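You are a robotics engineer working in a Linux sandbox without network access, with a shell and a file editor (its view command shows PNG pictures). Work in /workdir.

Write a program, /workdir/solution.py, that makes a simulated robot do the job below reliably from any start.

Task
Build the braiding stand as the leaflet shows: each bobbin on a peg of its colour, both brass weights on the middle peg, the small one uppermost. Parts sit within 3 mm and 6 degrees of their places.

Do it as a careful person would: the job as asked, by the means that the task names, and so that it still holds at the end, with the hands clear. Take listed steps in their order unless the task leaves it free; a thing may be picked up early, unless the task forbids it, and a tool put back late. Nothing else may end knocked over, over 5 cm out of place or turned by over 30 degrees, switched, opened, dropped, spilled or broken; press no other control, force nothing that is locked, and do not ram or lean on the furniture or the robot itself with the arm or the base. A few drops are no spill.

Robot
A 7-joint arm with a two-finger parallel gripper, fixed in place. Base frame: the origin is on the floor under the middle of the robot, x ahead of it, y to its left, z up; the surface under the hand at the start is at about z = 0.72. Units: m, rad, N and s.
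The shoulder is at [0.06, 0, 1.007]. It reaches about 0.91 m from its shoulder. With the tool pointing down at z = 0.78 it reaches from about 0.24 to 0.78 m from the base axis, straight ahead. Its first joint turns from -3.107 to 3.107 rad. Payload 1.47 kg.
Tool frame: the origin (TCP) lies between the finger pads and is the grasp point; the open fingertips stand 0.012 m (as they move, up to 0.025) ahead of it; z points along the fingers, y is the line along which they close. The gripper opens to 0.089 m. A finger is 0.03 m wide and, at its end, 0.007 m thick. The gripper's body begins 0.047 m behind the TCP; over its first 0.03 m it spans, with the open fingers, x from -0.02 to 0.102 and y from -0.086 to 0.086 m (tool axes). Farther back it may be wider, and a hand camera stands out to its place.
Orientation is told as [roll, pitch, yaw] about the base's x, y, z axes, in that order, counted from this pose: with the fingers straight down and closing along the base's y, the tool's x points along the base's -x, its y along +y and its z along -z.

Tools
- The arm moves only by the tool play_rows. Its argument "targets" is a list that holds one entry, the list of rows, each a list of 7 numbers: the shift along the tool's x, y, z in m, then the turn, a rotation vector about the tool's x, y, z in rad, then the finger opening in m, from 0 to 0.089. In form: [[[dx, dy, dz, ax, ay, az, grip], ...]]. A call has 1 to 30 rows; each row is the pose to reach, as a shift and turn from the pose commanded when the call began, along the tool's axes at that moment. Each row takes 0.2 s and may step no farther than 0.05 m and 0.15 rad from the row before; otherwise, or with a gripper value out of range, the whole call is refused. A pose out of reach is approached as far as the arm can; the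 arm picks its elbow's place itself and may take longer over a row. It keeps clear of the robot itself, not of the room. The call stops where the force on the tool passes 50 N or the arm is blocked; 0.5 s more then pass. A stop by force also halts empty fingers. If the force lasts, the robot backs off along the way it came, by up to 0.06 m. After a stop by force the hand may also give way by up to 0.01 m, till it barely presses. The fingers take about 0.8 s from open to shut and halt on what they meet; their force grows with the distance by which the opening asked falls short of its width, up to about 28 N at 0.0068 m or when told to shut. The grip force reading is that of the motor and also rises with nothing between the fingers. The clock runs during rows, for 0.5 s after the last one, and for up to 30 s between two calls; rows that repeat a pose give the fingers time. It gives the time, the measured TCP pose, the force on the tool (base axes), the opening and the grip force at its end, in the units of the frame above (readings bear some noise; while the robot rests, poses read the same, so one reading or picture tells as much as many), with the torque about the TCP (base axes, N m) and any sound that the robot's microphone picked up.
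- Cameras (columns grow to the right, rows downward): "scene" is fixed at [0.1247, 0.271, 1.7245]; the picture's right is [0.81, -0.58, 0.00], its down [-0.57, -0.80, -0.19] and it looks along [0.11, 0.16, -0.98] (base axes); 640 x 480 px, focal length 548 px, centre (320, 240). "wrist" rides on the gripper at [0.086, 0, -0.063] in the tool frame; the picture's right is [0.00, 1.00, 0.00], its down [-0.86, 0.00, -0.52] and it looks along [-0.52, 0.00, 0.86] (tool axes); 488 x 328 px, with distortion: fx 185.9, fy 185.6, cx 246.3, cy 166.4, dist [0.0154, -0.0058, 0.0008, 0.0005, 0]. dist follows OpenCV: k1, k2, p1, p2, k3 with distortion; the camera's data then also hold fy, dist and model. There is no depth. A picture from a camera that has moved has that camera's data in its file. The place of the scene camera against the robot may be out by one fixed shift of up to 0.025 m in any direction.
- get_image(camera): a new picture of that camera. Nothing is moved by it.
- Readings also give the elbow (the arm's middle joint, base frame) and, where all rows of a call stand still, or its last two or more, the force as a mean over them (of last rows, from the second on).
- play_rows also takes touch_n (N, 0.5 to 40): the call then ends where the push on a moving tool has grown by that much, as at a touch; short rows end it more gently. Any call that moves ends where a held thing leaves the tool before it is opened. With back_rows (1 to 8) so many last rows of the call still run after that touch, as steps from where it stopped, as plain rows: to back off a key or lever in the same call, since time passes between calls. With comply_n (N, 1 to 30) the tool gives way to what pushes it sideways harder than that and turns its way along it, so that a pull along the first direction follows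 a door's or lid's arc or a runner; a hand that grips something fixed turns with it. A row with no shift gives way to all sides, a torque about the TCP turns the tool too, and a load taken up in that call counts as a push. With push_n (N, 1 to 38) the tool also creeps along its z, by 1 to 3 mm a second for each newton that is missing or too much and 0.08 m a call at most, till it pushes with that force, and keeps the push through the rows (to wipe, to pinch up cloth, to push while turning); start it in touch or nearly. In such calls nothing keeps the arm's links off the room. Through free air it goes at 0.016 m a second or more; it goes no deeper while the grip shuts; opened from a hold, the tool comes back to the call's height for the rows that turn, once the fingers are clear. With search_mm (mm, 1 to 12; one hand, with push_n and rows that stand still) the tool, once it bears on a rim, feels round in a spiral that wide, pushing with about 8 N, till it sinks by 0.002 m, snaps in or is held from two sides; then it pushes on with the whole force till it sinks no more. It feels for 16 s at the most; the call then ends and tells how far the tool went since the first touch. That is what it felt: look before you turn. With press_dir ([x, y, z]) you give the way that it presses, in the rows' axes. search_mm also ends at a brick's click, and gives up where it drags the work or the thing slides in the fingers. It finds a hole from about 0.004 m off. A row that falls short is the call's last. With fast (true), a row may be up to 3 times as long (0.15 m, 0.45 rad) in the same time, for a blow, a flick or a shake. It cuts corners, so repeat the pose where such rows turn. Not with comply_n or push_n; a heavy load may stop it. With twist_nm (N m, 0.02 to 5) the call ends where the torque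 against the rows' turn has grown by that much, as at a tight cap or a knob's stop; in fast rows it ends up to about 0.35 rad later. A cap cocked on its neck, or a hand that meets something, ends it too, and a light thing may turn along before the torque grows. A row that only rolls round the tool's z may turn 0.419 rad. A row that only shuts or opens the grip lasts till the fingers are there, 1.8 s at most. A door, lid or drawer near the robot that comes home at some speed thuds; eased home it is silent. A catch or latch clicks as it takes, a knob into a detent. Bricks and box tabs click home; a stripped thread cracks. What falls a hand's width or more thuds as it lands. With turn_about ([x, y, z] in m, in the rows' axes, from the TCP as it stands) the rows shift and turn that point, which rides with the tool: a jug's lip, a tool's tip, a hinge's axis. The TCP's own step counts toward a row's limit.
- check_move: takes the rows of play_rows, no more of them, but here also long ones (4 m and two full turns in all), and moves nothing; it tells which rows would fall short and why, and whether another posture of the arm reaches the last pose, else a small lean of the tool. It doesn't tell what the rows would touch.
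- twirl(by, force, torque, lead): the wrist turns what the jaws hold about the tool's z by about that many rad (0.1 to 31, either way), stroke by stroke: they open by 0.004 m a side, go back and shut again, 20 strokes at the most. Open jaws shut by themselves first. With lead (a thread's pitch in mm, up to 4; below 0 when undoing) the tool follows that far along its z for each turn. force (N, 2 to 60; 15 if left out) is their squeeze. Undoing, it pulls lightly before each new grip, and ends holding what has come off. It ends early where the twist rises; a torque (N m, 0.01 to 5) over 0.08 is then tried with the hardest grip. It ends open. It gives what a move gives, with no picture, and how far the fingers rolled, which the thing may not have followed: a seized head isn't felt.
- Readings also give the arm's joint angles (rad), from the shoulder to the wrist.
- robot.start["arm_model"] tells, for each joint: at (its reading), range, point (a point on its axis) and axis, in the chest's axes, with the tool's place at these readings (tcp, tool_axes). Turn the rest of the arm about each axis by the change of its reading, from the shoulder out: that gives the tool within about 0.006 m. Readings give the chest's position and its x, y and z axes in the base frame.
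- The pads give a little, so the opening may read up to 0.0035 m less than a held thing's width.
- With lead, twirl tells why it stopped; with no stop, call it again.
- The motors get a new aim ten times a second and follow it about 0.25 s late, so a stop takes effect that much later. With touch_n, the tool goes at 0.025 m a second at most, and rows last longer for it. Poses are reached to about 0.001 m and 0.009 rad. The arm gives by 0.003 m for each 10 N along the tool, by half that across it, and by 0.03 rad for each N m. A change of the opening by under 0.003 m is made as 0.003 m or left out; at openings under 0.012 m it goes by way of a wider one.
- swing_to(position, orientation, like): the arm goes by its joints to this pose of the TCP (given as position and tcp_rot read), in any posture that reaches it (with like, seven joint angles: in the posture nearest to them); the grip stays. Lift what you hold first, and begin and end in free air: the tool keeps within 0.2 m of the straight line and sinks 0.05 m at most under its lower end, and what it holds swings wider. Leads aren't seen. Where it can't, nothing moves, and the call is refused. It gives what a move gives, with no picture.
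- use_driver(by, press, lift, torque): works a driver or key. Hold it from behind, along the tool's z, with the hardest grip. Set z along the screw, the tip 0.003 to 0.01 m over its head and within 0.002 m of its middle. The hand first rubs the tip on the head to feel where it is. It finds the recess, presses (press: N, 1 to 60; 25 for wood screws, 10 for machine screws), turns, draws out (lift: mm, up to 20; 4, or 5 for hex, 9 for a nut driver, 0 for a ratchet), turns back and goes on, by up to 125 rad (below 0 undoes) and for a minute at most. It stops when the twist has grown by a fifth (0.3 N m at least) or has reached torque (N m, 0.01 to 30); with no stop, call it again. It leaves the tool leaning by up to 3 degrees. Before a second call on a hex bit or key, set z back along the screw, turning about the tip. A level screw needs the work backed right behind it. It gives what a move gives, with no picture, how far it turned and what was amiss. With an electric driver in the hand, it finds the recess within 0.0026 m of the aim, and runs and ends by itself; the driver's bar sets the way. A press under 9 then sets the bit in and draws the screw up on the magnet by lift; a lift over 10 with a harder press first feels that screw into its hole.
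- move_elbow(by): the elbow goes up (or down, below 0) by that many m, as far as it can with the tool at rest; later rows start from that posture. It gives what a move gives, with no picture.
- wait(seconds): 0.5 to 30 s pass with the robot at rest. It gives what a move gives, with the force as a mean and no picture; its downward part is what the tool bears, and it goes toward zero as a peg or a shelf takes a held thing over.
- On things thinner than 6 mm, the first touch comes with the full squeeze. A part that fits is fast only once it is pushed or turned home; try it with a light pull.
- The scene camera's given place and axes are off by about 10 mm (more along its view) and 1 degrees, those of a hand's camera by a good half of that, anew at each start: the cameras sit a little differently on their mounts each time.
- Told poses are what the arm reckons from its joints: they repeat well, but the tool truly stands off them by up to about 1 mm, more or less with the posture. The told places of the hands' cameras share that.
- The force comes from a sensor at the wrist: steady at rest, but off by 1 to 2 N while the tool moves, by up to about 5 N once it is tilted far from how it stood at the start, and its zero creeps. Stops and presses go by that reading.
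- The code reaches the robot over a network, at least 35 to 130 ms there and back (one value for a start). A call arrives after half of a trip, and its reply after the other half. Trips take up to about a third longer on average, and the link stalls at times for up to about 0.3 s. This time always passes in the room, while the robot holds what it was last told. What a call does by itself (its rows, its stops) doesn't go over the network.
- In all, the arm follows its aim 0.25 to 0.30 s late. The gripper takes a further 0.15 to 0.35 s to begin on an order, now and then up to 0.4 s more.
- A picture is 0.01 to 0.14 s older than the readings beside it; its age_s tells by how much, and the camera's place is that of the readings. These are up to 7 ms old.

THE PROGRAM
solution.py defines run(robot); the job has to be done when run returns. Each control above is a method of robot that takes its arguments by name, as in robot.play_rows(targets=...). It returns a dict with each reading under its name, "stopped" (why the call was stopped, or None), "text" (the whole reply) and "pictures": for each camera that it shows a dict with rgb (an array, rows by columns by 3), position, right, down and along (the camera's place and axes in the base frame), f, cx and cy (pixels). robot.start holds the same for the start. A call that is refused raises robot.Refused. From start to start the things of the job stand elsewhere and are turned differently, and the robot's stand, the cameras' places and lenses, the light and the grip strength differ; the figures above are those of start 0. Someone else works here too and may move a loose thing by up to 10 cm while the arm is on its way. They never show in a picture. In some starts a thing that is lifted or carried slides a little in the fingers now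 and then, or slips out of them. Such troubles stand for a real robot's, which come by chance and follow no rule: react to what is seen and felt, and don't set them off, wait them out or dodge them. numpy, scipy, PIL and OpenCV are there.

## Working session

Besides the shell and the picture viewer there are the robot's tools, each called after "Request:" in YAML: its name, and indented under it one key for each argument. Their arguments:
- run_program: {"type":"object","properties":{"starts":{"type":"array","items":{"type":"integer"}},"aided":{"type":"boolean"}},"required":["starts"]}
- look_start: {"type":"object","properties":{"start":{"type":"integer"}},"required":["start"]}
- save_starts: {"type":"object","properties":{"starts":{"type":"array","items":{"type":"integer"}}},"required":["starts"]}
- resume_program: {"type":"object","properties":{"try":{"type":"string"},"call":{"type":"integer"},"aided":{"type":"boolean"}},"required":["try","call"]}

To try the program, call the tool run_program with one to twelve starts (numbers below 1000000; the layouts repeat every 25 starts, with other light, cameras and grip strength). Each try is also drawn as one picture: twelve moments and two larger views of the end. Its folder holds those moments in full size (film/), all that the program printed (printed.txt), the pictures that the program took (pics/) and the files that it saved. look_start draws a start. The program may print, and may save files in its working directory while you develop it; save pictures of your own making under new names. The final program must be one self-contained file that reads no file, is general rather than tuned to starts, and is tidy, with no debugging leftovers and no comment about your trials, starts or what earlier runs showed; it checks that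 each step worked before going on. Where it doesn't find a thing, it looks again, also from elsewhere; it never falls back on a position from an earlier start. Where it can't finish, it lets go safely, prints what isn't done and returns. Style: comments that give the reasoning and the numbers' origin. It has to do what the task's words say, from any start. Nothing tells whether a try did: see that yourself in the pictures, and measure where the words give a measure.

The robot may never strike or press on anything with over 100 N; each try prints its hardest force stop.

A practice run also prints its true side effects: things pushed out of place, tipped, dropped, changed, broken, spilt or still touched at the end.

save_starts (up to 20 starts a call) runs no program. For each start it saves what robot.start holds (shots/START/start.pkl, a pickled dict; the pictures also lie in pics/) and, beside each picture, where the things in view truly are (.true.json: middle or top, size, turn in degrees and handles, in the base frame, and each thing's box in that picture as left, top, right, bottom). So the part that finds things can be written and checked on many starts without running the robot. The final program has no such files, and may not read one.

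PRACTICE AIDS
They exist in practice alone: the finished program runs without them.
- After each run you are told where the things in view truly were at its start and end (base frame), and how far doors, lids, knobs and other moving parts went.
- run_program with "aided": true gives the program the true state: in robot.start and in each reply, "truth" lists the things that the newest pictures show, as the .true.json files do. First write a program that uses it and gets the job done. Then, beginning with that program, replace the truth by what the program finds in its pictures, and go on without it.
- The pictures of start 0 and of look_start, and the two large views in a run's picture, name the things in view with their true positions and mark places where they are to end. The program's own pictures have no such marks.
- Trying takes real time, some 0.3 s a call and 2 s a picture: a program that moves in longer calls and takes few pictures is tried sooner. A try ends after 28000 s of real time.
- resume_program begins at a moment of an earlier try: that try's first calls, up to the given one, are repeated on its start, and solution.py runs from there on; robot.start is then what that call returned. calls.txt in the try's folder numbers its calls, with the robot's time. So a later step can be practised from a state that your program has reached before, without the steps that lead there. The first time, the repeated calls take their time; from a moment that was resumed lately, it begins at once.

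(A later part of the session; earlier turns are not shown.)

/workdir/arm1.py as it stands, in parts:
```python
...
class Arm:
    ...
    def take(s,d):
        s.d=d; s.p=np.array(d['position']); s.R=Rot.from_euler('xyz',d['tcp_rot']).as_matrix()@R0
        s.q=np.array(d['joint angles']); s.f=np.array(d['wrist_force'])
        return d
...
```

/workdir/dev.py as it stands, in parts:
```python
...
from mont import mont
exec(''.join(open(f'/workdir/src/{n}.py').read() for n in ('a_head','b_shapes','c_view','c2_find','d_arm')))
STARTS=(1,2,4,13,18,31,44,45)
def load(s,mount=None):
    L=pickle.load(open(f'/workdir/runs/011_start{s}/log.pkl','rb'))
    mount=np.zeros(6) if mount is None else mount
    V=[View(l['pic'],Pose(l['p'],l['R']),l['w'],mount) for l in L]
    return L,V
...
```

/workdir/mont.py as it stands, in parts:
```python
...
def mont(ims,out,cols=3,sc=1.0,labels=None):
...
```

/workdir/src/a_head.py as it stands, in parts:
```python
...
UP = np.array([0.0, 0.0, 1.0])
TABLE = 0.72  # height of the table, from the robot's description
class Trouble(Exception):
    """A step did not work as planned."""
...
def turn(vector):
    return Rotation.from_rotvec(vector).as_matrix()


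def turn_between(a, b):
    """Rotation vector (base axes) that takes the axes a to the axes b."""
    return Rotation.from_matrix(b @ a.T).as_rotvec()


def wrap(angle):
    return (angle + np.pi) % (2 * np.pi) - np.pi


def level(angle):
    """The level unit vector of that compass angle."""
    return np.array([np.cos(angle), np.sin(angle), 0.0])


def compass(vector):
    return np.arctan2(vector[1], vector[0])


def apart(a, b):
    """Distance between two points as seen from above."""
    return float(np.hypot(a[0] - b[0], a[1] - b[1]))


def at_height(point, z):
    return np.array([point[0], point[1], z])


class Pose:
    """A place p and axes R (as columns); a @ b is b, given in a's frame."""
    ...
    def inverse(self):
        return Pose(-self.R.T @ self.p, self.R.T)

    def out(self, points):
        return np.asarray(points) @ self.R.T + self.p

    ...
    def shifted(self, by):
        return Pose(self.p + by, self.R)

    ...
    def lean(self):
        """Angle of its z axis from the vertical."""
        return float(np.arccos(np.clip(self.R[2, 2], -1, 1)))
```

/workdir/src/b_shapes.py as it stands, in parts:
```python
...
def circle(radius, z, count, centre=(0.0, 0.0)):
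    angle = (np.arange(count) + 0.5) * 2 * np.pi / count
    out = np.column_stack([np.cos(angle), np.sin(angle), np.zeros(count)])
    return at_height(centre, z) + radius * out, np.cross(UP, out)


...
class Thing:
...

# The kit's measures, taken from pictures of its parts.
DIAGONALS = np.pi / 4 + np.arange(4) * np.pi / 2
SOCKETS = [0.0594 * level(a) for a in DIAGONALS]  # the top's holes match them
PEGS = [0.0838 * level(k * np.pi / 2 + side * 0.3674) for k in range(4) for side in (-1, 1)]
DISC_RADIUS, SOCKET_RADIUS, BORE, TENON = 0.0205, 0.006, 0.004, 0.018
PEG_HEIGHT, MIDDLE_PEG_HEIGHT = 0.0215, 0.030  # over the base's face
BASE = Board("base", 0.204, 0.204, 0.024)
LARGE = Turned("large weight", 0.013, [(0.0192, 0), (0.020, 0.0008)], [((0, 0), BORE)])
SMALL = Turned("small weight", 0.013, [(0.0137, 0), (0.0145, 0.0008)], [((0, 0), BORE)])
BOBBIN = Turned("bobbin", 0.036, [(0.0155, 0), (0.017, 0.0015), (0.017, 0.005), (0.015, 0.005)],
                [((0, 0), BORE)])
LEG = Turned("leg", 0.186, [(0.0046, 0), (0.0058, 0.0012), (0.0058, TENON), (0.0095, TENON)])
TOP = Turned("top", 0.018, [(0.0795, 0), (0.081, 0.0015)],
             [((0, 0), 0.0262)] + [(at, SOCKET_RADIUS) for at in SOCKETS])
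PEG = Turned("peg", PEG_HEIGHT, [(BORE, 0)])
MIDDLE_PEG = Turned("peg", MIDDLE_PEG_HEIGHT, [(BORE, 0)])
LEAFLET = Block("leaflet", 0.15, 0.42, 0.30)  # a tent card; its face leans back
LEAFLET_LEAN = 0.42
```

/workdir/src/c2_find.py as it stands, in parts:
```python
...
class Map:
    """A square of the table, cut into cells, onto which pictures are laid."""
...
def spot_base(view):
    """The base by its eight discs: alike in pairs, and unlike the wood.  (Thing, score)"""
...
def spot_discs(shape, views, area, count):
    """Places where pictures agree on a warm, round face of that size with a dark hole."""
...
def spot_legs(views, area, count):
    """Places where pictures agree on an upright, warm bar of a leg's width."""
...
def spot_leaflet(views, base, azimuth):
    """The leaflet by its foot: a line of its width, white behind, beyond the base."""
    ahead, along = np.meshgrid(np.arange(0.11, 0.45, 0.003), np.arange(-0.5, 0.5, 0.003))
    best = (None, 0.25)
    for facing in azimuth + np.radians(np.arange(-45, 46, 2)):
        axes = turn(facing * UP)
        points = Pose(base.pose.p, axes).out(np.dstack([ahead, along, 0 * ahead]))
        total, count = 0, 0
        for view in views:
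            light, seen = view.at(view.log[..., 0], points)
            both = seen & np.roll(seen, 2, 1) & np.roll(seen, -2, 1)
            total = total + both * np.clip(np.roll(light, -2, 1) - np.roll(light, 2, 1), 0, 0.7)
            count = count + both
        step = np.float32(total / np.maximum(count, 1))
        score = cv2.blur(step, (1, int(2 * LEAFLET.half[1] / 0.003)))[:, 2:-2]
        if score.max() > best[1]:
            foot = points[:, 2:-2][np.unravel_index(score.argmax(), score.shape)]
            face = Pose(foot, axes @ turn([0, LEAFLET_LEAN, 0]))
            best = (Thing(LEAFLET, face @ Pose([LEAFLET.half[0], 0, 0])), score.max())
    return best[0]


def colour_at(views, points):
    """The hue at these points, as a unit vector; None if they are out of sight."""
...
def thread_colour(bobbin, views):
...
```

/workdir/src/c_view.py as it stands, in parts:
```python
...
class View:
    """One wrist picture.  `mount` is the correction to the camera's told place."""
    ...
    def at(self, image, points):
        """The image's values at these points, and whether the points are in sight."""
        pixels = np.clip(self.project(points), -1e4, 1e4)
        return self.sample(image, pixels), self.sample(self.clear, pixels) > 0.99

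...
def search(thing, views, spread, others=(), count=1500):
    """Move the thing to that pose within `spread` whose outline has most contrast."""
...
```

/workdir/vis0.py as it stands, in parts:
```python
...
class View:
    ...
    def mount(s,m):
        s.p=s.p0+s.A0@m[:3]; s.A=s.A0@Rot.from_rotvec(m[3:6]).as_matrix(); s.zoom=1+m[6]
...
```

View /workdir/v/a.jpg

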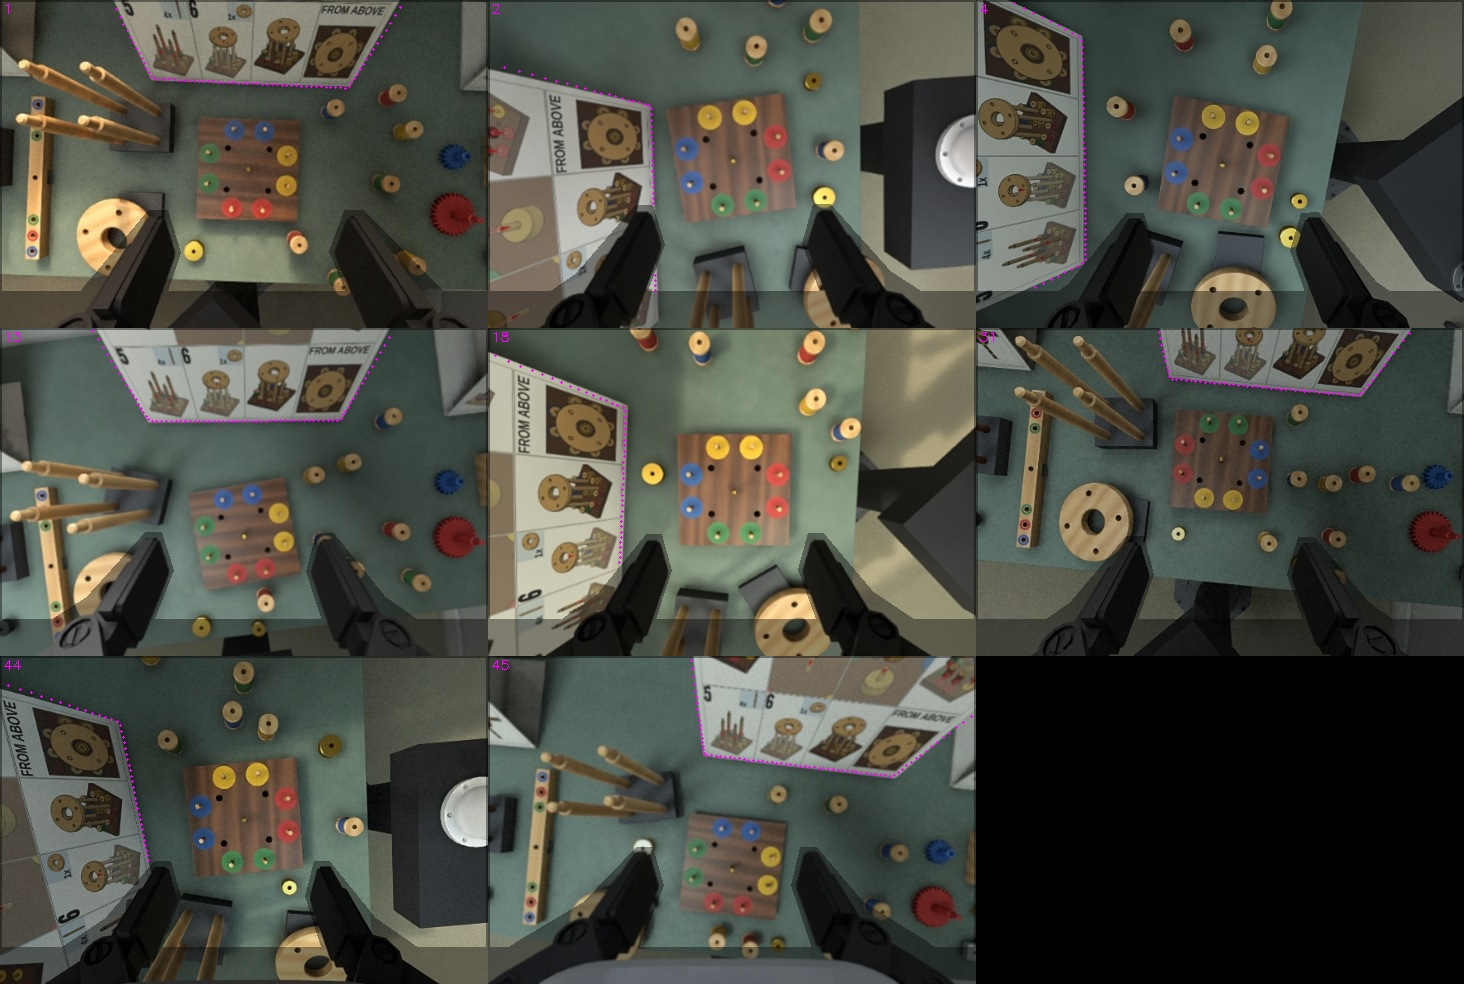

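```bash
cd /workdir && python - <<'EOF'
s=open('src/b_shapes.py').read()
s=s.replace('0.42, 0.30)','0.42, 0.31)').replace("LEAFLET_LEAN = 0.42","LEAFLET_LEAN = 0.5")
open('src/b_shapes.py','w').write(s)
s=open('src/c2_find.py').read()
s=s.replace("Pose([LEAFLET.half[0], 0, 0])","Pose([LEAFLET.half[0] - 0.005, 0, 0])")
s+='''

class Clutter:
    """Whatever else covers the table, taken to be as high as a gear or a block."""

    HEIGHT = 0.035

    def __init__(self, views, base, known):
        self.area = Map(base.pose.p, 0.6, 0.003)
        points = self.area.points(TABLE)
        hues, seen = map(np.array, zip(*(view.at(view.hue, points) for view in views)))
        near = np.linalg.norm(points - base.pose.p, axis=-1) < 0.25
        around = hues[seen & near & (base.distance(points) > 0.01)]
        table = np.median(around[around[:, 1] > around[:, 0]], 0)
        # A cell is bare if any picture shows the table's hue there.
        bare = (seen & (np.linalg.norm(hues - table, axis=-1) < 0.11)).any(0) | ~seen.any(0)
        for thing in known:
            bare |= thing.distance(self.area.points(TABLE + 0.01)) < 0.012
        covered = cv2.morphologyEx(np.uint8(~bare), cv2.MORPH_OPEN, np.ones((4, 4), np.uint8))
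        self.gap = cv2.distanceTransform(1 - covered, cv2.DIST_L2, 3) * self.area.cell

    def distance(self, points):
        cells = (points[..., :2] - [self.area.x[0, 0], self.area.y[0, 0]]) / self.area.cell
        column, row = np.moveaxis(np.clip(cells.round().astype(int), 0, len(self.gap) - 1), -1, 0)
        return np.maximum(self.gap[row, column], points[..., 2] - TABLE - self.HEIGHT)
'''
open('src/c2_find.py','w').write(s)
EOF
cat > src/d_arm.py <<'EOF'


# ------------------------------------------------------------------- the arm

OPEN = 0.089  # widest opening
PAD = 0.015  # half a finger's width
FINGER = [(0, 0.007), (0.035, 0.013), (0.05, 0.025), (0.075, 0.04)]  # behind its tip: how thick
STRAIGHT_DOWN = np.diag([-1.0, 1.0, -1.0])  # tool axes at roll = pitch = yaw = 0


def tool_axes(heading, tilt):
    """Tool axes with the camera on the side `heading` and the fingers tilted that way."""
    x = np.cos(tilt) * level(heading) + np.sin(tilt) * UP
    z = np.sin(tilt) * level(heading) - np.cos(tilt) * UP
    return np.column_stack([x, np.cross(z, x), z])


def heading_of(axes):
    return compass(axes[:, 1]) + np.pi / 2


def tip_ahead(opening):
    """How far the fingertips stand ahead of the TCP.

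    They ride on links of 0.055 m, which gives the stated 0.012 m when open
    and 0.025 m when nearly shut.
    """
    return np.sqrt(0.055 ** 2 - (opening / 2 - 0.009) ** 2) - 0.030


def hand_balls(opening):
    """Balls (x, y, z, radius; tool axes) that fill the hand, its camera and the wrist."""
    tip, half = tip_ahead(opening), opening / 2
    balls = [(0.086, 0, -0.068, 0.02), (0.07, 0, -0.11, 0.012), (0, 0, -0.067, 0.02),
             (0, 0, -0.19, 0.045), (0, 0, -0.25, 0.06)]
    for side in (-1, 1):
        balls += [(x, side * (half + 0.002 + 0.17 * back), tip - back, 0.005)
                  for x in (-0.01, 0, 0.01) for back in (0.005, 0.017, 0.03)]
        balls += [(0, side * (half + 0.01), tip - 0.05, 0.016),
                  (0, side * max(half + 0.02, 0.04), tip - 0.08, 0.022),
                  (0, side * 0.025, -0.11, 0.04), (0, side * 0.025, -0.15, 0.04)]
    return np.array(balls)


class Arm:
    """Turns poses in the base frame into rows, and keeps the last readings."""

    def __init__(self, robot):
        self.robot = robot
        self.read(robot.start)
        self.aim = self.tool  # the pose last commanded
        self.grip = OPEN
        self.shoulder = np.add(robot.start["chest position"], robot.start["arm_model"]["point"][1])

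    def read(self, reply):
        axes = Rotation.from_euler("xyz", reply["tcp_rot"]).as_matrix() @ STRAIGHT_DOWN
        self.tool = Pose(reply["position"], axes)
        self.force = np.array(reply.get("mean force", reply["wrist_force"]), float)
        self.width = reply["gripper_width"]
        self.joints = np.array(reply["joint angles"])
        self.elbow = np.array(reply["elbow"])

    def rows(self, poses):
        steps = [self.aim.inverse() @ pose for pose in poses]
        return [[*s.p.tolist(), *Rotation.from_matrix(s.R).as_rotvec().tolist(), self.grip]
                for s in steps]

    def play(self, poses, **options):
        """Go through the poses, 30 to a call.  Returns why it stopped, or None."""
        for first in range(0, len(poses), 30):
            part = poses[first:first + 30]
            reply = self.robot.play_rows(targets=[self.rows(part)], **options)
            self.read(reply)
            stopped, way = reply["stopped"], part[-1].p - self.aim.p
            if not stopped:
                self.aim = part[-1]
                continue
            if "row's line" in stopped and way @ way > 0:
                self.aim = self.aim.shifted(way * ((self.tool.p - self.aim.p) @ way) / (way @ way))
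            else:
                self.aim = self.tool
            return stopped
        return None

    @staticmethod
    def line(start, goal, step=0.03):
        """Poses on a straight line, within the 0.05 m and 0.15 rad that a row may take."""
        spin = turn_between(start.R, goal.R)
        count = int(max(np.linalg.norm(goal.p - start.p) / step, np.linalg.norm(spin) / 0.13)) + 1
        return [Pose(start.p + (goal.p - start.p) * k, turn(spin * k) @ start.R)
                for k in np.arange(1, count + 1) / count]

    def shift(self, by, step=0.03, still=0, **options):
        """Shift the commanded pose; two or more still rows give a mean force."""
        goal = self.aim.shifted(by)
        return self.play(self.line(self.aim, goal, step) + [goal] * still, **options)

    def reach(self, goal, step=0.03, still=0, **options):
        """Go straight to goal, making up for how far the tool stands off its aim."""
        self.aim = self.tool
        return self.play(self.line(self.aim, goal, step) + [goal] * still, **options)

    def set_grip(self, opening):
        self.grip = float(np.clip(opening, 0.0, OPEN))
        self.play([self.aim])

    def azimuth(self, point):
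        return compass(point - self.shoulder)

    def radius(self, point):
        return apart(point, self.shoulder)

    def arc(self, start, goal, bulge=0.0):
        """Poses on an arc round the shoulder, which bulges outwards by that much.

        The last joint's angle is about azimuth less heading and ends at half a
        turn, so the heading is counted from the azimuth and never passes that.
        """
        def polar(pose):
            azimuth = self.azimuth(pose.p)
            twist = wrap(heading_of(pose.R) - azimuth)
            rest = turn_between(STRAIGHT_DOWN, turn((np.pi - heading_of(pose.R)) * UP) @ pose.R)
            return np.r_[self.radius(pose.p), azimuth, pose.p[2], twist, rest]

        a, b = polar(start), polar(goal)
        if abs(a[3]) > 2 and a[3] * self.joints[6] > 0:
            a[3] -= 2 * np.pi * np.sign(a[3])
        d = b - a
        length = np.linalg.norm([abs(d[0]) + np.pi * abs(bulge), d[1] * (max(a[0], b[0]) + abs(bulge)), d[2]])
        count = int(max(length / 0.03, (abs(d[1] + d[3]) + np.linalg.norm(d[4:])) / 0.12)) + 1
        poses = []
        for share in np.arange(1, count + 1) / count:
            radius, azimuth, z, twist, *rest = a + d * share
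            point = self.shoulder + (radius + bulge * np.sin(np.pi * share)) * level(azimuth)
            poses.append(Pose(at_height(point, z), turn((azimuth + twist - np.pi) * UP) @ turn(rest) @ STRAIGHT_DOWN))
        return poses

    def strain(self, tool):
        """A cost that passes 1 as the pose nears the arm's limits.

        By the arm's model, the last axis meets the wrist 0.247 m behind the TCP
        and 0.076 m beside its centre, which gets 0.649 m from the shoulder.
        Within 0.2 m of the column the arm has to dodge itself.
        """
        span = tool.p - 0.247 * tool.R[:, 2] - self.shoulder
        length = np.linalg.norm(span)
        stretch = length - 0.076 * np.linalg.norm(np.cross(span / length, tool.R[:, 2]))
        twist = abs(wrap(heading_of(tool.R) - compass(span)))
        return (max(0, (stretch - 0.60) / 0.035) ** 4 + max(0, (0.28 - np.hypot(*span[:2])) / 0.08) ** 4
                + 0.04 * twist ** 2 + max(0, (twist - 2.2) / 0.3) ** 4)
EOF
cat > src/e_scene.py <<'EOF'


# ------------------------------------------------------- the stand and its grips

@dataclass(eq=False)
class Place:
    """Where a part belongs, in the base's frame; its fit begins `lead` higher."""
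    shape: Turned
    at: np.ndarray
    lead: float
    colour: np.ndarray = None
    filled: bool = False


def places_in_order():
    face = BASE.height * UP
    return ([Place(LARGE, face, MIDDLE_PEG_HEIGHT),
             Place(SMALL, face + LARGE.height * UP, MIDDLE_PEG_HEIGHT - LARGE.height)]
            + [Place(BOBBIN, face + at, PEG_HEIGHT) for at in PEGS]
            + [Place(LEG, face + at - TENON * UP, TENON) for at in SOCKETS]
            + [Place(TOP, face + (LEG.height - 2 * TENON) * UP, TENON)])


def alike(pose, shape):
    """The poses in which the shape looks the same as in this one."""
    count = 4 if shape is TOP else 36
    return [pose @ Pose(np.zeros(3), turn(2 * np.pi * k / count * UP)) for k in range(count)]


def grip_width(shape):
    """The top is held by its wall; one finger then rests with both edges in its middle hole."""
    if shape is TOP:
        return TOP.radius - np.sqrt(TOP.holes[0][1] ** 2 - PAD ** 2)
    return 2 * shape.radius


def grips(shape):
    """Ways to hold the shape: (the tool's pose in the shape's frame, a cost)."""
    width = grip_width(shape)
    tip = tip_ahead(width)
    if shape is TOP:  # midway between two holes, the fingertips 2 mm short of its underside
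        point = [TOP.radius - width / 2, 0, 0.002 + tip]
        return [(Pose(point, tool_axes(side * np.pi / 2, 0)), 0.0) for side in (-1, 1)]
    found = []
    # About 0.4 rad of tilt lets the camera look down on both part and place;
    # more gives reach, less gives room.
    for tilt in (0.1, 0.25, 0.4, 0.55, 0.7, 0.85, 1.0):
        axes = tool_axes(0, tilt)
        if shape is LEG:  # just under the upper tenon
            point = (LEG.height - TENON - 0.003) * UP
        else:  # as deep as can be: the pads' lowest corner 1.5 mm over the underside
            point = [-0.006, 0, 0.0015] - axes @ [-PAD, 0, tip] if shape is BOBBIN else \
                    [-0.010, 0, 0.0015] - axes @ [-PAD, 0, tip]
        found.append((Pose(point, axes), 4 * (tilt - 0.36) ** 2))
    return found


def part_balls(shape):
    """Balls (x, y, z, radius; its own axes) that fill a carried part."""
    if shape is TOP:
        return np.column_stack([circle(TOP.radius - 0.009, 0.009, 24)[0], np.full(24, 0.009)])
    if shape is LEG:
        return np.array([(0, 0, z, LEG.radius) for z in np.linspace(LEG.radius, LEG.height - LEG.radius, 12)])
    return np.column_stack([circle(shape.radius - 0.006, 0.006, 8)[0], np.full(8, 0.006)])


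class Scene:
    """What is known to stand on the table."""

    def __init__(self):
        self.base, self.leaflet, self.clutter = None, None, None
        self.places, self.loose = places_in_order(), []

    def seat(self, place):
        return self.base.pose @ Pose(place.at)

    def built(self):
        """The base, its pegs and the parts that are on it."""
        face = self.base.pose @ Pose(BASE.height * UP)
        return ([self.base, Thing(MIDDLE_PEG, face)] + [Thing(PEG, face @ Pose(at)) for at in PEGS]
                + [Thing(place.shape, self.seat(place)) for place in self.places if place.filled])

    def things(self):
        return self.built() + self.loose if self.base else []

    def crowding(self, tools, balls, but=None, margin=0.02):
        """A cost for each tool pose: 1 for each thing that the balls graze, steeply more within."""
        centres = np.array([tool.out(balls[:, :3]) for tool in tools])
        gaps = [(thing.distance(centres) - balls[:, 3]).min(1)
                for thing in self.things() + [self.leaflet] if thing and thing is not but]
        bulky = balls[:, 3] > 0.01  # the fingertips are meant to come near the table
        gaps.append((centres[..., 2] - balls[:, 3] - TABLE + margin * ~bulky).min(1))
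        cost = (np.maximum(0, 1 - np.array(gaps) / margin) ** 2 + np.maximum(0, np.array(gaps) / -0.001)).sum(0)
        if self.clutter:  # known only roughly, so it counts less
            cost += 0.5 * np.maximum(0, 1 - (self.clutter.distance(centres) - balls[:, 3]).min(1) / 0.01) ** 2
        return cost

    def take_stock(self, views):
        """Find the parts that are still needed; a spot counts if its outline is borne out."""
        centre, built = self.base.pose.p, self.built()
        self.loose = []
        for shape in (TOP, LEG, BOBBIN, LARGE, SMALL):
            wanted = sum(place.shape is shape and not place.filled for place in self.places)
            if not wanted:
                continue
            if shape is LEG:
                spots = spot_legs(views, Map(centre, 0.48, 0.003), 12)
            else:
                spots = spot_discs(shape, views, Map(centre, 0.54, 0.004 if shape is TOP else 0.0015),
                                   3 if shape is TOP else 40)
            found = []
            for point, _ in spots:
                if self.base.distance(point + 0.01 * UP) > 0:
                    thing = Thing(shape, Pose(point + REST.get(shape, 0) * UP))
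                    found.append((locate(thing, views, built + self.loose), thing))
            found.sort(key=lambda pair: -pair[0])
            self.loose += [thing for share, thing in found[:wanted] if share > (0.3 if shape is LEG else 0.55)]
        for thing in self.loose:
            if thing.shape is BOBBIN:
                thing.colour = thread_colour(thing, views)
        self.clutter = Clutter(views, self.base, built + self.loose)


REST = {LEG: 0.008, TOP: 0.012}  # legs stand in a block, and the top lies on one


def locate(thing, views, others, within=0.004):
    """Fit a part that rests on the table; returns how well it is borne out."""
    if thing.shape is TOP:  # it may lie aslant, half off its block
        search(thing, views, [within + 0.002] * 2 + [0.006, 0.18, 0.18, 0], others)
        search(thing, views, [0, 0, 0, 0, 0, np.pi / 4], others, count=100)
        return fit(thing, views, [0.005, 0.005, 0.005, 0.1, 0.1, 0.05], others)
    search(thing, views, [within, within, 0, 0, 0, 0], others, count=300)
    return fit(thing, views, [0.003, 0.003, 0, 0, 0, 0], others, reaches=(3, 2, 1.5))
EOF
cat > src/f_job.py <<'EOF'


# ------------------------------------------------------------------- the job

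HIGH = 1.03  # a height of the TCP that clears the leaflets and the finished stand
LOOK_DOWN = 0.54  # the tilt at which the camera looks straight down


class Job:
    def __init__(self, robot):
        self.robot, self.arm, self.scene = robot, Arm(robot), Scene()
        self.mount = np.zeros(6)
        self.held = None  # a Thing, with its pose in the tool's frame

    # ---- moving and looking

    def look(self):
        picture = self.robot.get_image(camera="wrist")["pictures"]["wrist"]
        return View(picture, self.arm.tool, self.arm.width, self.mount)

    def balls(self):
        balls = hand_balls(self.arm.width if self.held else max(self.arm.width, self.arm.grip))
        if self.held:
            part = part_balls(self.held.shape)
            balls = np.vstack([balls, np.column_stack([self.held.pose.out(part[:, :3]), part[:, 3]])])
        return balls

    def go(self, goal):
        """Up, across and down, by the lowest way that is clear."""
        arm, balls, ways = self.arm, self.balls(), []
        start = arm.tool
        for rise, bulge in itertools.product((0, 0.02, 0.05, 0.09, 0.14, 0.2), (0, -0.06, 0.06, -0.12)):
            z = max(start.p[2], goal.p[2]) + rise
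            up, over = (Pose(at_height(pose.p, z), pose.R) for pose in (start, goal))
            across = arm.arc(up, over, bulge)
            cost = (3 * self.scene.crowding([up] + across, balls, margin=0.025).max()
                    + max(map(arm.strain, [up] + across)) + 4 * rise + 3 * abs(bulge))
            ways.append((cost, arm.line(start, up) + [up] + across + [over] + arm.line(over, goal) + [goal]))
        arm.aim = start
        stopped = arm.play(min(ways, key=lambda way: way[0])[1])
        if stopped:
            raise Trouble(f"the arm was stopped on its way: {stopped}")

    def view_from(self, radius, azimuth):
        self.go(Pose(at_height(self.arm.shoulder + radius * level(azimuth), HIGH), tool_axes(azimuth, LOOK_DOWN)))
        return self.look()

    def find_base(self):
        """Sweep to both sides till the base shows; returns it, roughly placed."""
        ahead = self.arm.azimuth(self.scene.base.pose.p if self.scene.base else self.arm.tool.p)
        for radius, aside in itertools.product((0.45, 0.33), (0, 0.35, -0.35, 0.7, -0.7, 1.05, -1.05)):
            view = self.view_from(radius, ahead + aside)
            base, score = spot_base(view)
            if score > 0.25 and fit(Thing(BASE, base.pose), [view], [0.01, 0.01, 0.01, 0, 0, 0.1], reaches=(5, 3, 2)) > 0.6:
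                return base
        raise Trouble("the base is not in sight")

    def survey(self):
        """Look over the table.  The first time, the base also calibrates the camera."""
        arm, scene = self.arm, self.scene
        arm.grip = OPEN
        first = scene.base is None
        if first:
            scene.base = self.find_base()
        centre = scene.base.pose.p
        azimuth = arm.azimuth(centre)
        views = [self.view_from(0.45, azimuth + aside) for aside in (0.6, 0, -0.6)]
        # Turning and tilting the hand tells the camera's shift from the base's place.
        for twist, tilt in ((-1.6, 0.44), (0, 0), (1.6, 0.44)):
            self.go(Pose(at_height(centre - 0.03 * level(azimuth + twist), 0.98), tool_axes(azimuth + twist, tilt)))
            views.append(self.look())
        share = fit(scene.base, views, [0.02, 0.02, 0, 0, 0, 0.1], scene.built(),
                    reaches=(9, 7, 5, 3, 2, 1.5, 1.5), mount=self.mount if first else None)
        if share < 0.6:
            raise Trouble("the base's pattern doesn't match")
        if first:
            for place in scene.places:
                if place.shape is BOBBIN:
                    ring = scene.base.pose.out(circle(0.7 * DISC_RADIUS, BASE.height, 12, place.at)[0])
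                    place.colour = colour_at(views, lambda view: ring)
        scene.leaflet = spot_leaflet(views, scene.base, azimuth) or scene.leaflet
        scene.take_stock(views)
        return views

    # ---- choosing

    def cheapest(self, tools, opening, but=None):
        costs = self.scene.crowding(tools, hand_balls(opening), but) + [self.arm.strain(tool) for tool in tools]
        return costs.min(), tools[costs.argmin()]

    def way_in(self, place, grip):
        """The best tool pose in which a part, held like that, sits in its place."""
        tools = [pose @ grip for pose in alike(self.scene.seat(place), place.shape)]
        return self.cheapest(tools, grip_width(place.shape) + 0.012)

    def place_for(self, part):
        free = [place for place in self.scene.places if place.shape is part.shape and not place.filled]
        if part.shape is BOBBIN:
            free = [place for place in free if part.colour is not None and place.colour @ part.colour > 0.85]
        if not free:
            raise Trouble(f"no free place suits this {part.shape.name}")
        # The farthest first: it then doesn't stand in the way of the next.
        return max(free, key=lambda place: apart(self.scene.seat(place).p, part.pose.p))

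    def next_part(self, shape):
        parts = [part for part in self.scene.loose if part.shape is shape]
        if not parts:
            raise Trouble(f"no {shape.name} is in sight")
        if shape is LEG:  # the nearest has a free way to the base
            return min(parts, key=lambda part: apart(part.pose.p, self.scene.base.pose.p))
        # The farthest needs the most tilt, for which the base has room while it is empty.
        return max(parts, key=lambda part: self.arm.radius(part.pose.p))

    # ---- picking up

    def pick(self, part, place):
        arm, scene, shape = self.arm, self.scene, part.shape
        opening = min(grip_width(shape) + 0.018, OPEN)
        choices = []
        for grip, cost in grips(shape):
            here, tool = self.cheapest([pose @ grip for pose in alike(part.pose, shape)], opening, part)
            choices.append((cost + here + self.way_in(place, grip)[0], tool))
        tool = min(choices, key=lambda choice: choice[0])[1]
        grip = part.pose.inverse() @ tool
        arm.grip = opening
        self.go(tool.shifted(0.055 * UP))
        for within in (0.006, 0.003):  # from above, and again with the part between the fingers
            view = self.look()
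            if self.follow(part, view, within) < 0.45:
                raise Trouble(f"the {shape.name} is not where it was")
            tool = part.pose @ grip
            if arm.tool.p[2] > tool.p[2] + 0.02:
                arm.reach(Pose(at_height(tool.p, arm.tool.p[2] - 0.005), tool.R))
                if arm.shift((tool.p[2] - arm.tool.p[2]) * UP, step=0.01, touch_n=6):
                    raise Trouble(f"the fingers met something beside the {shape.name}")
            elif np.linalg.norm(tool.p - arm.tool.p) > 0.001:
                arm.reach(tool)
        hold = arm.tool.inverse() @ part.pose
        arm.set_grip(0)
        if abs(arm.width - grip_width(shape)) > 0.004:
            raise Trouble(f"the fingers didn't close on the {shape.name}")
        # Closing has centred it between the pads.
        hold.p[1] = grip.inverse().p[1] if shape is not TOP else hold.p[1]
        scene.loose.remove(part)
        self.held = Thing(shape, hold, part.colour)
        stopped = arm.shift(0.045 * UP, step=0.012)
        if stopped:
            raise Trouble(f"the {shape.name} didn't come up: {stopped}")

    def follow(self, part, view, within):
        others = self.scene.things()
        if part.shape is TOP:
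            return fit(part, [view], [0.002, 0.002, 0.001, 0.015, 0.015, 0.02], others, reaches=(6, 4, 2.5, 1.5))
        return locate(part, [view], others, within)

    # ---- putting in place

    def in_hand(self):
        return self.arm.tool @ self.held.pose

    def check_hold(self):
        if abs(self.arm.width - grip_width(self.held.shape)) > 0.005:
            raise Trouble(f"the {self.held.shape.name} slipped out of the fingers")

    def measure(self, place):
        """Fit base and held part in one picture, so that the camera's errors cancel."""
        self.check_hold()
        view, scene = self.look(), self.scene
        part = Thing(self.held.shape, self.in_hand())
        base = Thing(BASE, scene.base.pose)
        if fit(base, [view], [0.003, 0.003, 0, 0, 0, 0.02], scene.built()[1:] + [part]) < 0.5:
            raise Trouble("the base is not where it was")
        scene.base.pose = base.pose
        yaw = 0.02 if part.shape is TOP else 0
        if fit(part, [view], [0.002, 0.002, 0.0005, 0.01, 0.01, yaw]) < 0.4:
            raise Trouble(f"the {part.shape.name} has shifted in the fingers")
        self.held.pose = self.arm.tool.inverse() @ part.pose

    def seated_pose(self, place):
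        """The held part's pose in its place, with the least turning."""
        now, seat = self.in_hand(), self.scene.seat(place)
        if place.shape is TOP:
            return max(alike(seat, TOP), key=lambda pose: pose.R[:, 0] @ now.R[:, 0])
        return Pose(seat.p, turn(np.cross(now.R[:, 2], UP)) @ now.R)

    def bring_over(self, point):
        """Rows land up to 1 mm off; trim till the part's underside is over the point."""
        for _ in range(3):
            error = point - self.in_hand().p
            if np.hypot(*error[:2]) < 0.0003 and abs(error[2]) < 0.001:
                break
            self.arm.shift(error, still=2)

    def put(self, place):
        arm, scene = self.arm, self.scene
        tool = self.way_in(place, self.held.pose.inverse())[1]
        self.go(tool.shifted((place.lead + 0.025) * UP))
        for _ in range(4):
            self.measure(place)
            seat = self.seated_pose(place)
            hover = seat.shifted((place.lead + 0.005) * UP)
            near = np.linalg.norm(hover.p - self.in_hand().p) < 0.003
            arm.reach(hover @ self.held.pose.inverse(), still=2)
            if near:
                break
        self.press_home(place, seat)
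        arm.set_grip(grip_width(place.shape) + 0.012)
        part, self.held = Thing(place.shape, seat), None
        arm.shift(0.05 * UP, step=0.012, still=1)
        share = fit(part, [self.look()], [0.002, 0.002, 0.0005, 0, 0, 0], scene.built())
        if share < 0.4 or apart(part.pose.p, seat.p) > 0.003:
            raise Trouble(f"the {place.shape.name} doesn't sit in its place")
        place.filled = True

    def press_home(self, place, seat):
        """Lower the part into its fit.  A chamfer pushes it towards the middle: follow that push."""
        arm = self.arm
        pecks = [np.zeros(3)] + [r * level(a) for r in (0.0015, 0.003) for a in np.arange(6) * np.pi / 3 + r / 0.003]
        for peck in pecks:
            self.bring_over(seat.p + peck + (place.lead + 0.003) * UP)
            rest = arm.force
            for _ in range(8):
                left = self.in_hand().p[2] - seat.p[2]
                arm.shift(-(left + 0.001) * UP, step=0.002, touch_n=7)
                self.check_hold()
                if self.in_hand().p[2] - seat.p[2] < 0.0015:
                    return
                arm.shift(-0.002 * UP, still=3)
                push = (arm.force - rest) * [1, 1, 0]
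                if np.linalg.norm(push) < 0.8:
                    break
                arm.shift(0.0006 * push / np.linalg.norm(push) + 0.002 * UP, still=1)
            if self.in_hand().p[2] - seat.p[2] < place.lead - 0.008:
                return
            arm.shift((seat.p[2] + place.lead + 0.003 - self.in_hand().p[2]) * UP, still=2)
        raise Trouble(f"the {place.shape.name} doesn't go into its fit")

    # ---- the whole

    def let_go(self):
        arm = self.arm
        if self.held and arm.width > 0.005:
            arm.shift(-0.2 * UP, step=0.004, touch_n=4)
        self.held = None
        arm.set_grip(max(arm.grip, arm.width + 0.012))
        arm.shift(max(0.0, HIGH - arm.tool.p[2]) * UP)

    def build(self):
        self.survey()
        troubles = 0
        while troubles < 6:
            todo = [place for place in self.scene.places if not place.filled]
            if not todo:
                break
            try:
                part = self.next_part(todo[0].shape)
                place = self.place_for(part)
                self.pick(part, place)
                self.put(place)
            except Trouble as trouble:
                print(f"Looking again: {trouble}.")
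                troubles += 1
                self.let_go()
                self.survey()
        self.let_go()


def run(robot):
    Job(robot).build()
EOF
cat > src/z_dev.py <<'EOF'


# ---- dev logging tail
import pickle as _pk, traceback as _tb, sys as _sys
_LOG=[]; _TXT=[]; _S={}
def _say(*a): _TXT.append('%6.1f '%_S.get('t',0)+' '.join(str(x) for x in a))
def _mm(v): return np.round(np.asarray(v)*1e3,1).tolist()
class _Proxy:
    def __init__(s,r): s._r=r; s.start=r.start; s.Refused=r.Refused; s.n=0
    def __getattr__(s,n):
        f=getattr(s._r,n)
        def g(**k):
            d=f(**k); s.n+=1; _S['t']=d.get('time',_S.get('t',0))
            who='<'.join(x.name for x in reversed(_tb.extract_stack()[-5:-1]) if not x.name.startswith('_') and x.name not in('play','g'))
            if n=='get_image':
                j=_S['job']; _S['truth']=d.get('truth')
                _LOG.append(dict(tag=who,pic=d['pictures']['wrist'],p=j.arm.tool.p,R=j.arm.tool.R,w=j.arm.width,truth=d.get('truth'),mount=j.mount.copy(),call=s.n,
                  held=j.held and (j.held.shape.name,j.held.pose.p,j.held.pose.R),base=j.scene.base and (j.scene.base.pose.p,j.scene.base.pose.R),filled=[p.filled for p in j.scene.places],loose=[(t.shape.name,t.pose.p,t.pose.R) for t in j.scene.loose]))
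                _say('#%d PIC %d'%(s.n,len(_LOG)-1),who)
                if j.held and d.get('truth'):
                    nm={'large weight':'large','small weight':'small','leg':' leg'}.get(j.held.shape.name,j.held.shape.name); c=j.in_hand().out(UP*j.held.shape.height/2)
                    ts=[t for t in d['truth'] if nm in t['name']]
                    if ts: t=min(ts,key=lambda t:np.linalg.norm(t['centre']-c)); _say('     true held - believed',_mm(t['centre']-c),'tilt',t['tilt'],t['name'])
            elif 'position' in d:
                _say('#%d'%s.n,n if n!='play_rows' else len(k['targets'][0]),who,_mm(d['position']),'F',np.round(d.get('mean force',d['wrist_force']),1).tolist(),'w',round(d['gripper_width']*1e3,1),('q '+str(np.round(d['joint angles'],1).tolist())) if 'go' in who or n!='play_rows' else '',('STOP '+d['stopped'][:70]) if d['stopped'] else '',[v for kk,v in d.items() if 'sound' in kk] or '')
            return d
        return g
_fit=fit
def fit(thing,views,*a,**k):
    p=thing.pose; r=_fit(thing,views,*a,**k); who=_sys._getframe(1).f_code.co_name
    if len(views)==1 or thing.shape is BASE: _say('     fit',thing.shape.name,who,round(r,2),'moved',_mm(thing.pose.p-p.p),'turn',_mm(turn_between(p.R,thing.pose.R)))
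    return r
_ts=Scene.take_stock
def _take(s,*a,**k):
    r=_ts(s,*a,**k); _say('STOCK',[(t.shape.name[:3],*np.round(t.pose.p[:2],3).tolist()) for t in s.loose]); return r
Scene.take_stock=_take
_pick=Job.pick
def _pk2(s,part,*a): _say('==== PICK',part.shape.name,_mm(part.pose.p),'r',round(s.arm.radius(part.pose.p),2)); return _pick(s,part,*a)
Job.pick=_pk2
_ch=Job.cheapest
_ph=Job.press_home
def _ph2(s,place,seat,*a):
    _say('  == PRESS seat',_mm(seat.p),'tilt',round(np.pi-s.arm.tool.lean(),2),'twist',round(wrap(heading_of(s.arm.tool.R)-s.arm.azimuth(s.arm.tool.p)),2)); n=s.robot.n
    r=_ph(s,place,seat,*a); _say('  == HOME',place.shape.name,'calls',s.robot.n-n,'off',_mm(s.in_hand().p-seat.p)); return r
Job.press_home=_ph2
_init=Job.__init__
def _init2(s,r): _init(s,r); _S['job']=s
Job.__init__=_init2
_print=print
def print(*a): _say('PRINT',*a); _print(str(a[0])[:110])
_run=run
def run(robot):
    try: _run(_Proxy(robot))
    except Exception: _say(_tb.format_exc()); _print(_tb.format_exc()[-600:])
    finally:
        open('dev.txt','w').write('\n'.join(_TXT)+'\n'); _pk.dump(_LOG,open('log.pkl','wb'))
EOF
cat > build.sh <<'EOF'
cd /workdir/src; cat a_head.py b_shapes.py c_view.py c2_find.py d_arm.py e_scene.py f_job.py > ../final.py
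if [ "$1" = final ]; then cp ../final.py ../solution.py; else cat ../final.py z_dev.py > ../solution.py; fi
cd ..; python -c "import solution"
EOF
sed -i "s/'c2_find','d_arm')/'c2_find','d_arm','e_scene','f_job')/" dev.py; sh build.sh
cat > t10.py <<'EOF'
from dev import *
C=pickle.load(open('cal.pkl','rb')); ims=[]
for s in STARTS:
    m,p,R=C[s]; L,V=load(s,m); sc=Scene(); sc.base=Thing(BASE,Pose(p,R)); t0=time.time(); sc.take_stock(V[:6])
    T=[t for l in L[:6] for t in l['truth']]
    print(s,round(time.time()-t0,1),len(sc.loose),[(t.shape.name[:3],round(min(apart(u['centre'],t.pose.p) for u in T)*1e3)) for t in sc.loose])
    ims.append(np.dstack([(sc.clutter.gap*1e4).clip(0,255).astype(np.uint8)[::-1]]*3))
mont(ims,'v/a.jpg',4,1,STARTS)
EOF
python t10.py
```

```text
1 10.1 14 [('top', 1), ('leg', 1), ('leg', 2), ('leg', 1), ('leg', 1), ('bob', 2), ('bob', 0), ('bob', 1), ('bob', 1), ('bob', 2), ('bob', 0), ('bob', 1), ('lar', 1), ('sma', 0)]
2 10.1 15 [('top', 0), ('leg', 1), ('leg', 0), ('leg', 1), ('leg', 0), ('bob', 2), ('bob', 2), ('bob', 1), ('bob', 1), ('bob', 1), ('bob', 2), ('bob', 1), ('bob', 1), ('lar', 0), ('sma', 1)]
4 10.3 15 [('top', 0), ('leg', 0), ('leg', 0), ('leg', 1), ('leg', 0), ('bob', 1), ('bob', 1), ('bob', 1), ('bob', 1), ('bob', 1), ('bob', 0), ('bob', 1), ('bob', 2), ('lar', 1), ('sma', 0)]
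13 9.3 15 [('top', 1), ('leg', 0), ('leg', 1), ('leg', 1), ('leg', 1), ('bob', 1), ('bob', 1), ('bob', 1), ('bob', 3), ('bob', 2), ('bob', 3), ('bob', 1), ('bob', 1), ('lar', 0), ('sma', 1)]
18 9.6 15 [('top', 1), ('leg', 1), ('leg', 1), ('leg', 1), ('leg', 1), ('bob', 0), ('bob', 1), ('bob', 1), ('bob', 1), ('bob', 1), ('bob', 1), ('bob', 1), ('bob', 1), ('lar', 0), ('sma', 1)]
31 10.0 15 [('top', 1), ('leg', 1), ('leg', 1), ('leg', 1), ('leg', 1), ('bob', 1), ('bob', 1), ('bob', 0), ('bob', 1), ('bob', 1), ('bob', 1), ('bob', 0), ('bob', 1), ('lar', 1), ('sma', 2)]
44 9.7 15 [('top', 1), ('leg', 1), ('leg', 1), ('leg', 1), ('leg', 1), ('bob', 1), ('bob', 1), ('bob', 1), ('bob', 1), ('bob', 1), ('bob', 1), ('bob', 1), ('bob', 1), ('lar', 1), ('sma', 0)]
45 9.7 15 [('top', 0), ('leg', 1), ('leg', 1), ('leg', 1), ('leg', 1), ('bob', 1), ('bob', 2), ('bob', 1), ('bob', 1), ('bob', 1), ('bob', 1), ('bob', 2), ('bob', 2), ('lar', 1), ('sma', 1)]
```

View /workdir/v/a.jpg

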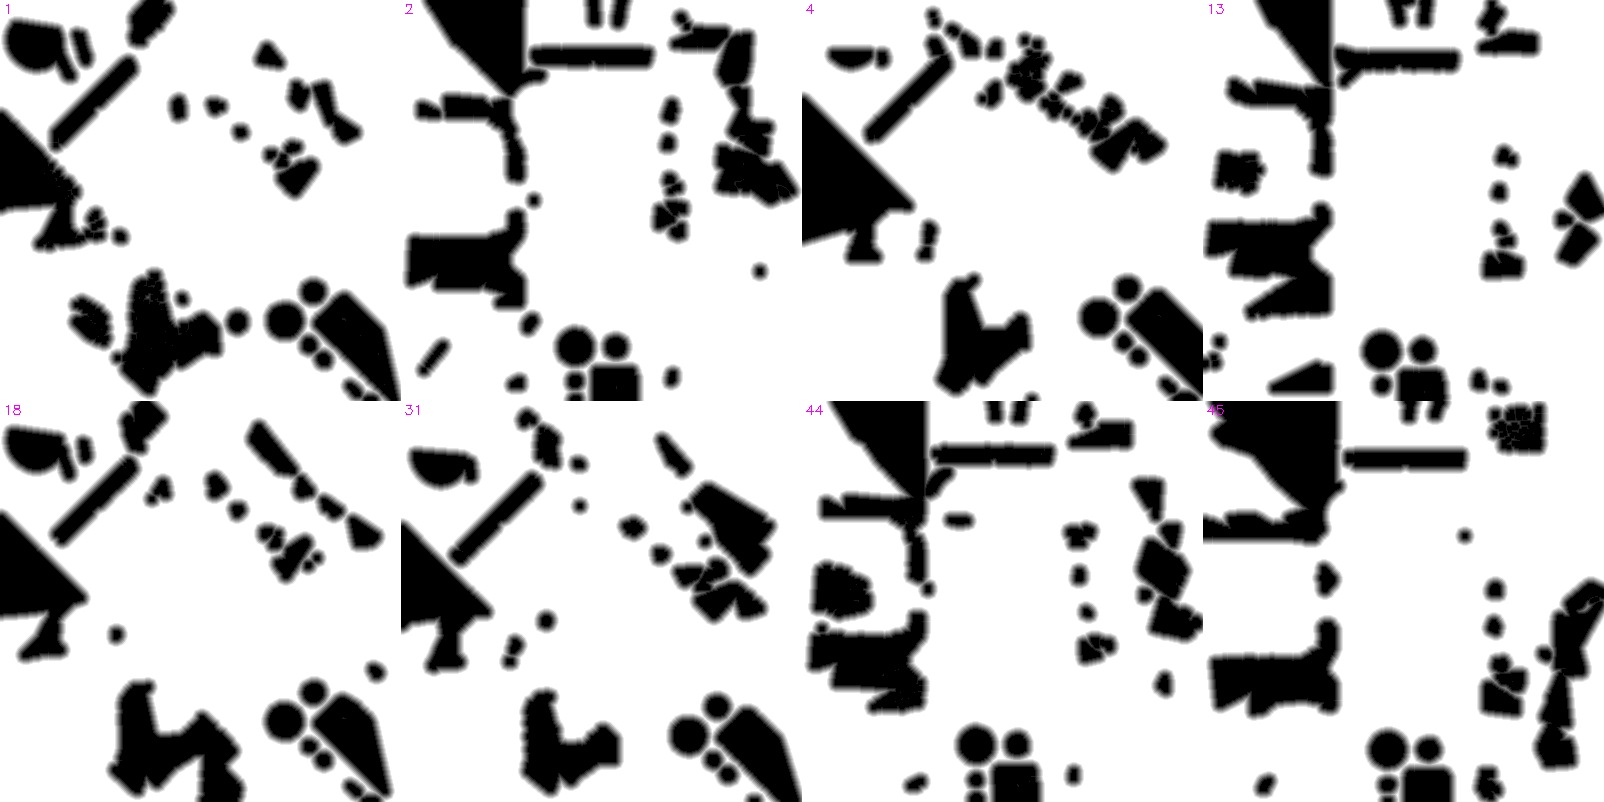

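```bash
cd /workdir && python - <<'EOF'
s=open('src/c2_find.py').read()
s=s.replace("""        bare = (seen & (np.linalg.norm(hues - table, axis=-1) < 0.11)).any(0) | ~seen.any(0)
""","""        like = (np.linalg.norm(hues - table, axis=-1) < 0.13) & (hues[..., 1] > 0.45 * table[1])
        bare = (seen & like).any(0) | ~seen.any(0)
""")
open('src/c2_find.py','w').write(s)
EOF
sh build.sh
```

```text
(no output)
```

Request:
run_program:
  starts: [0]
  aided: true

```text
start 0: the program ran to its end; ended at 558 s after 345 calls; force stops 0; side effects: none; picture: runs/012_start0/film.png
truly, at the start (base frame, m): braiding stand base middle [0.282, 0.475, 0.747], turned -45.0 degrees; large counterweight middle [0.132, 0.376, 0.726], turned -17.0 degrees; small counterweight middle [0.361, 0.153, 0.726], turned -127.0 degrees; red braiding bobbin middle [0.407, 0.225, 0.738], turned 155.0 degrees; red braiding bobbin middle [0.561, 0.367, 0.738], turned -135.0 degrees; yellow braiding bobbin middle [0.586, 0.294, 0.738], turned -27.0 degrees; yellow braiding bobbin middle [0.215, 0.298, 0.738], turned -57.0 degrees; blue braiding bobbin middle [0.501, 0.318, 0.738], turned 89.0 degrees; blue braiding bobbin middle [0.264, 0.22, 0.738], turned 33.0 degrees; green braiding bobbin middle [0.503, 0.428, 0.738], turned 48.0 degrees; green braiding bobbin middle [0.39, 0.319, 0.738], turned -133.0 degrees; braiding stand leg middle [0.138, 0.65, 0.821], turned -20.0 degrees; braiding stand leg middle [0.158, 0.707, 0.821], turned -20.0 degrees; braiding stand leg middle [0.202, 0.627, 0.821], turned -20.0 degrees; braiding stand leg middle [0.222, 0.684, 0.821], turned -20.0 degrees; braiding stand top middle [0.017, 0.564, 0.743], turned -31.0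 degrees
truly, at the end (base frame, m): braiding stand base middle [0.282, 0.475, 0.747], turned -45.0 degrees; large counterweight middle [0.282, 0.475, 0.75], turned -32.0 degrees; small counterweight middle [0.282, 0.475, 0.763], turned -125.0 degrees; red braiding bobbin middle [0.249, 0.398, 0.762], turned -79.0 degrees; red braiding bobbin middle [0.206, 0.44, 0.762], turned -99.0 degrees; yellow braiding bobbin middle [0.316, 0.398, 0.762], turned -12.0 degrees; green braiding bobbin middle [0.206, 0.508, 0.762], turned 84.0 degrees; braiding stand leg middle [0.223, 0.474, 0.819], turned -54.0 degrees; braiding stand leg middle [0.282, 0.534, 0.819], turned -54.0 degrees; braiding stand leg middle [0.283, 0.415, 0.819], turned -44.0 degrees; braiding stand leg middle [0.341, 0.475, 0.819], turned -54.0 degrees; braiding stand top middle [0.283, 0.475, 0.903], turned -44.0 degrees; leaflet middle [0.548, 0.65, 0.853], turned -43.0 degrees; leg block middle [0.18, 0.667, 0.733], turned -20.0 degrees; rest block middle [0.017, 0.564, 0.727], turned -31.0 degrees
Looking again: the small weight is not where it was.
Looking again: the base is not where it was.
le("the base is not where it was")
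<run_path>.Trouble: the base is not where it was

During handling of the above exception, another exception occurred:

Traceback (most recent call last):
  File "solution.py", line 1114, in run
    try: _run(_Proxy(robot))
         ~~~~^^^^^^^^^^^^^^^
  File "solution.py", line 1061, in run
    Job(robot).build()
    ~~~~~~~~~~~~~~~~^^
  File "solution.py", line 1056, in build
    self.survey()
    ~~~~~~~~~~~^^
  File "solution.py", line 867, in survey
    raise Trouble("the base's pattern doesn't match")
<run_path>.Trouble: the base's pattern doesn't match
```

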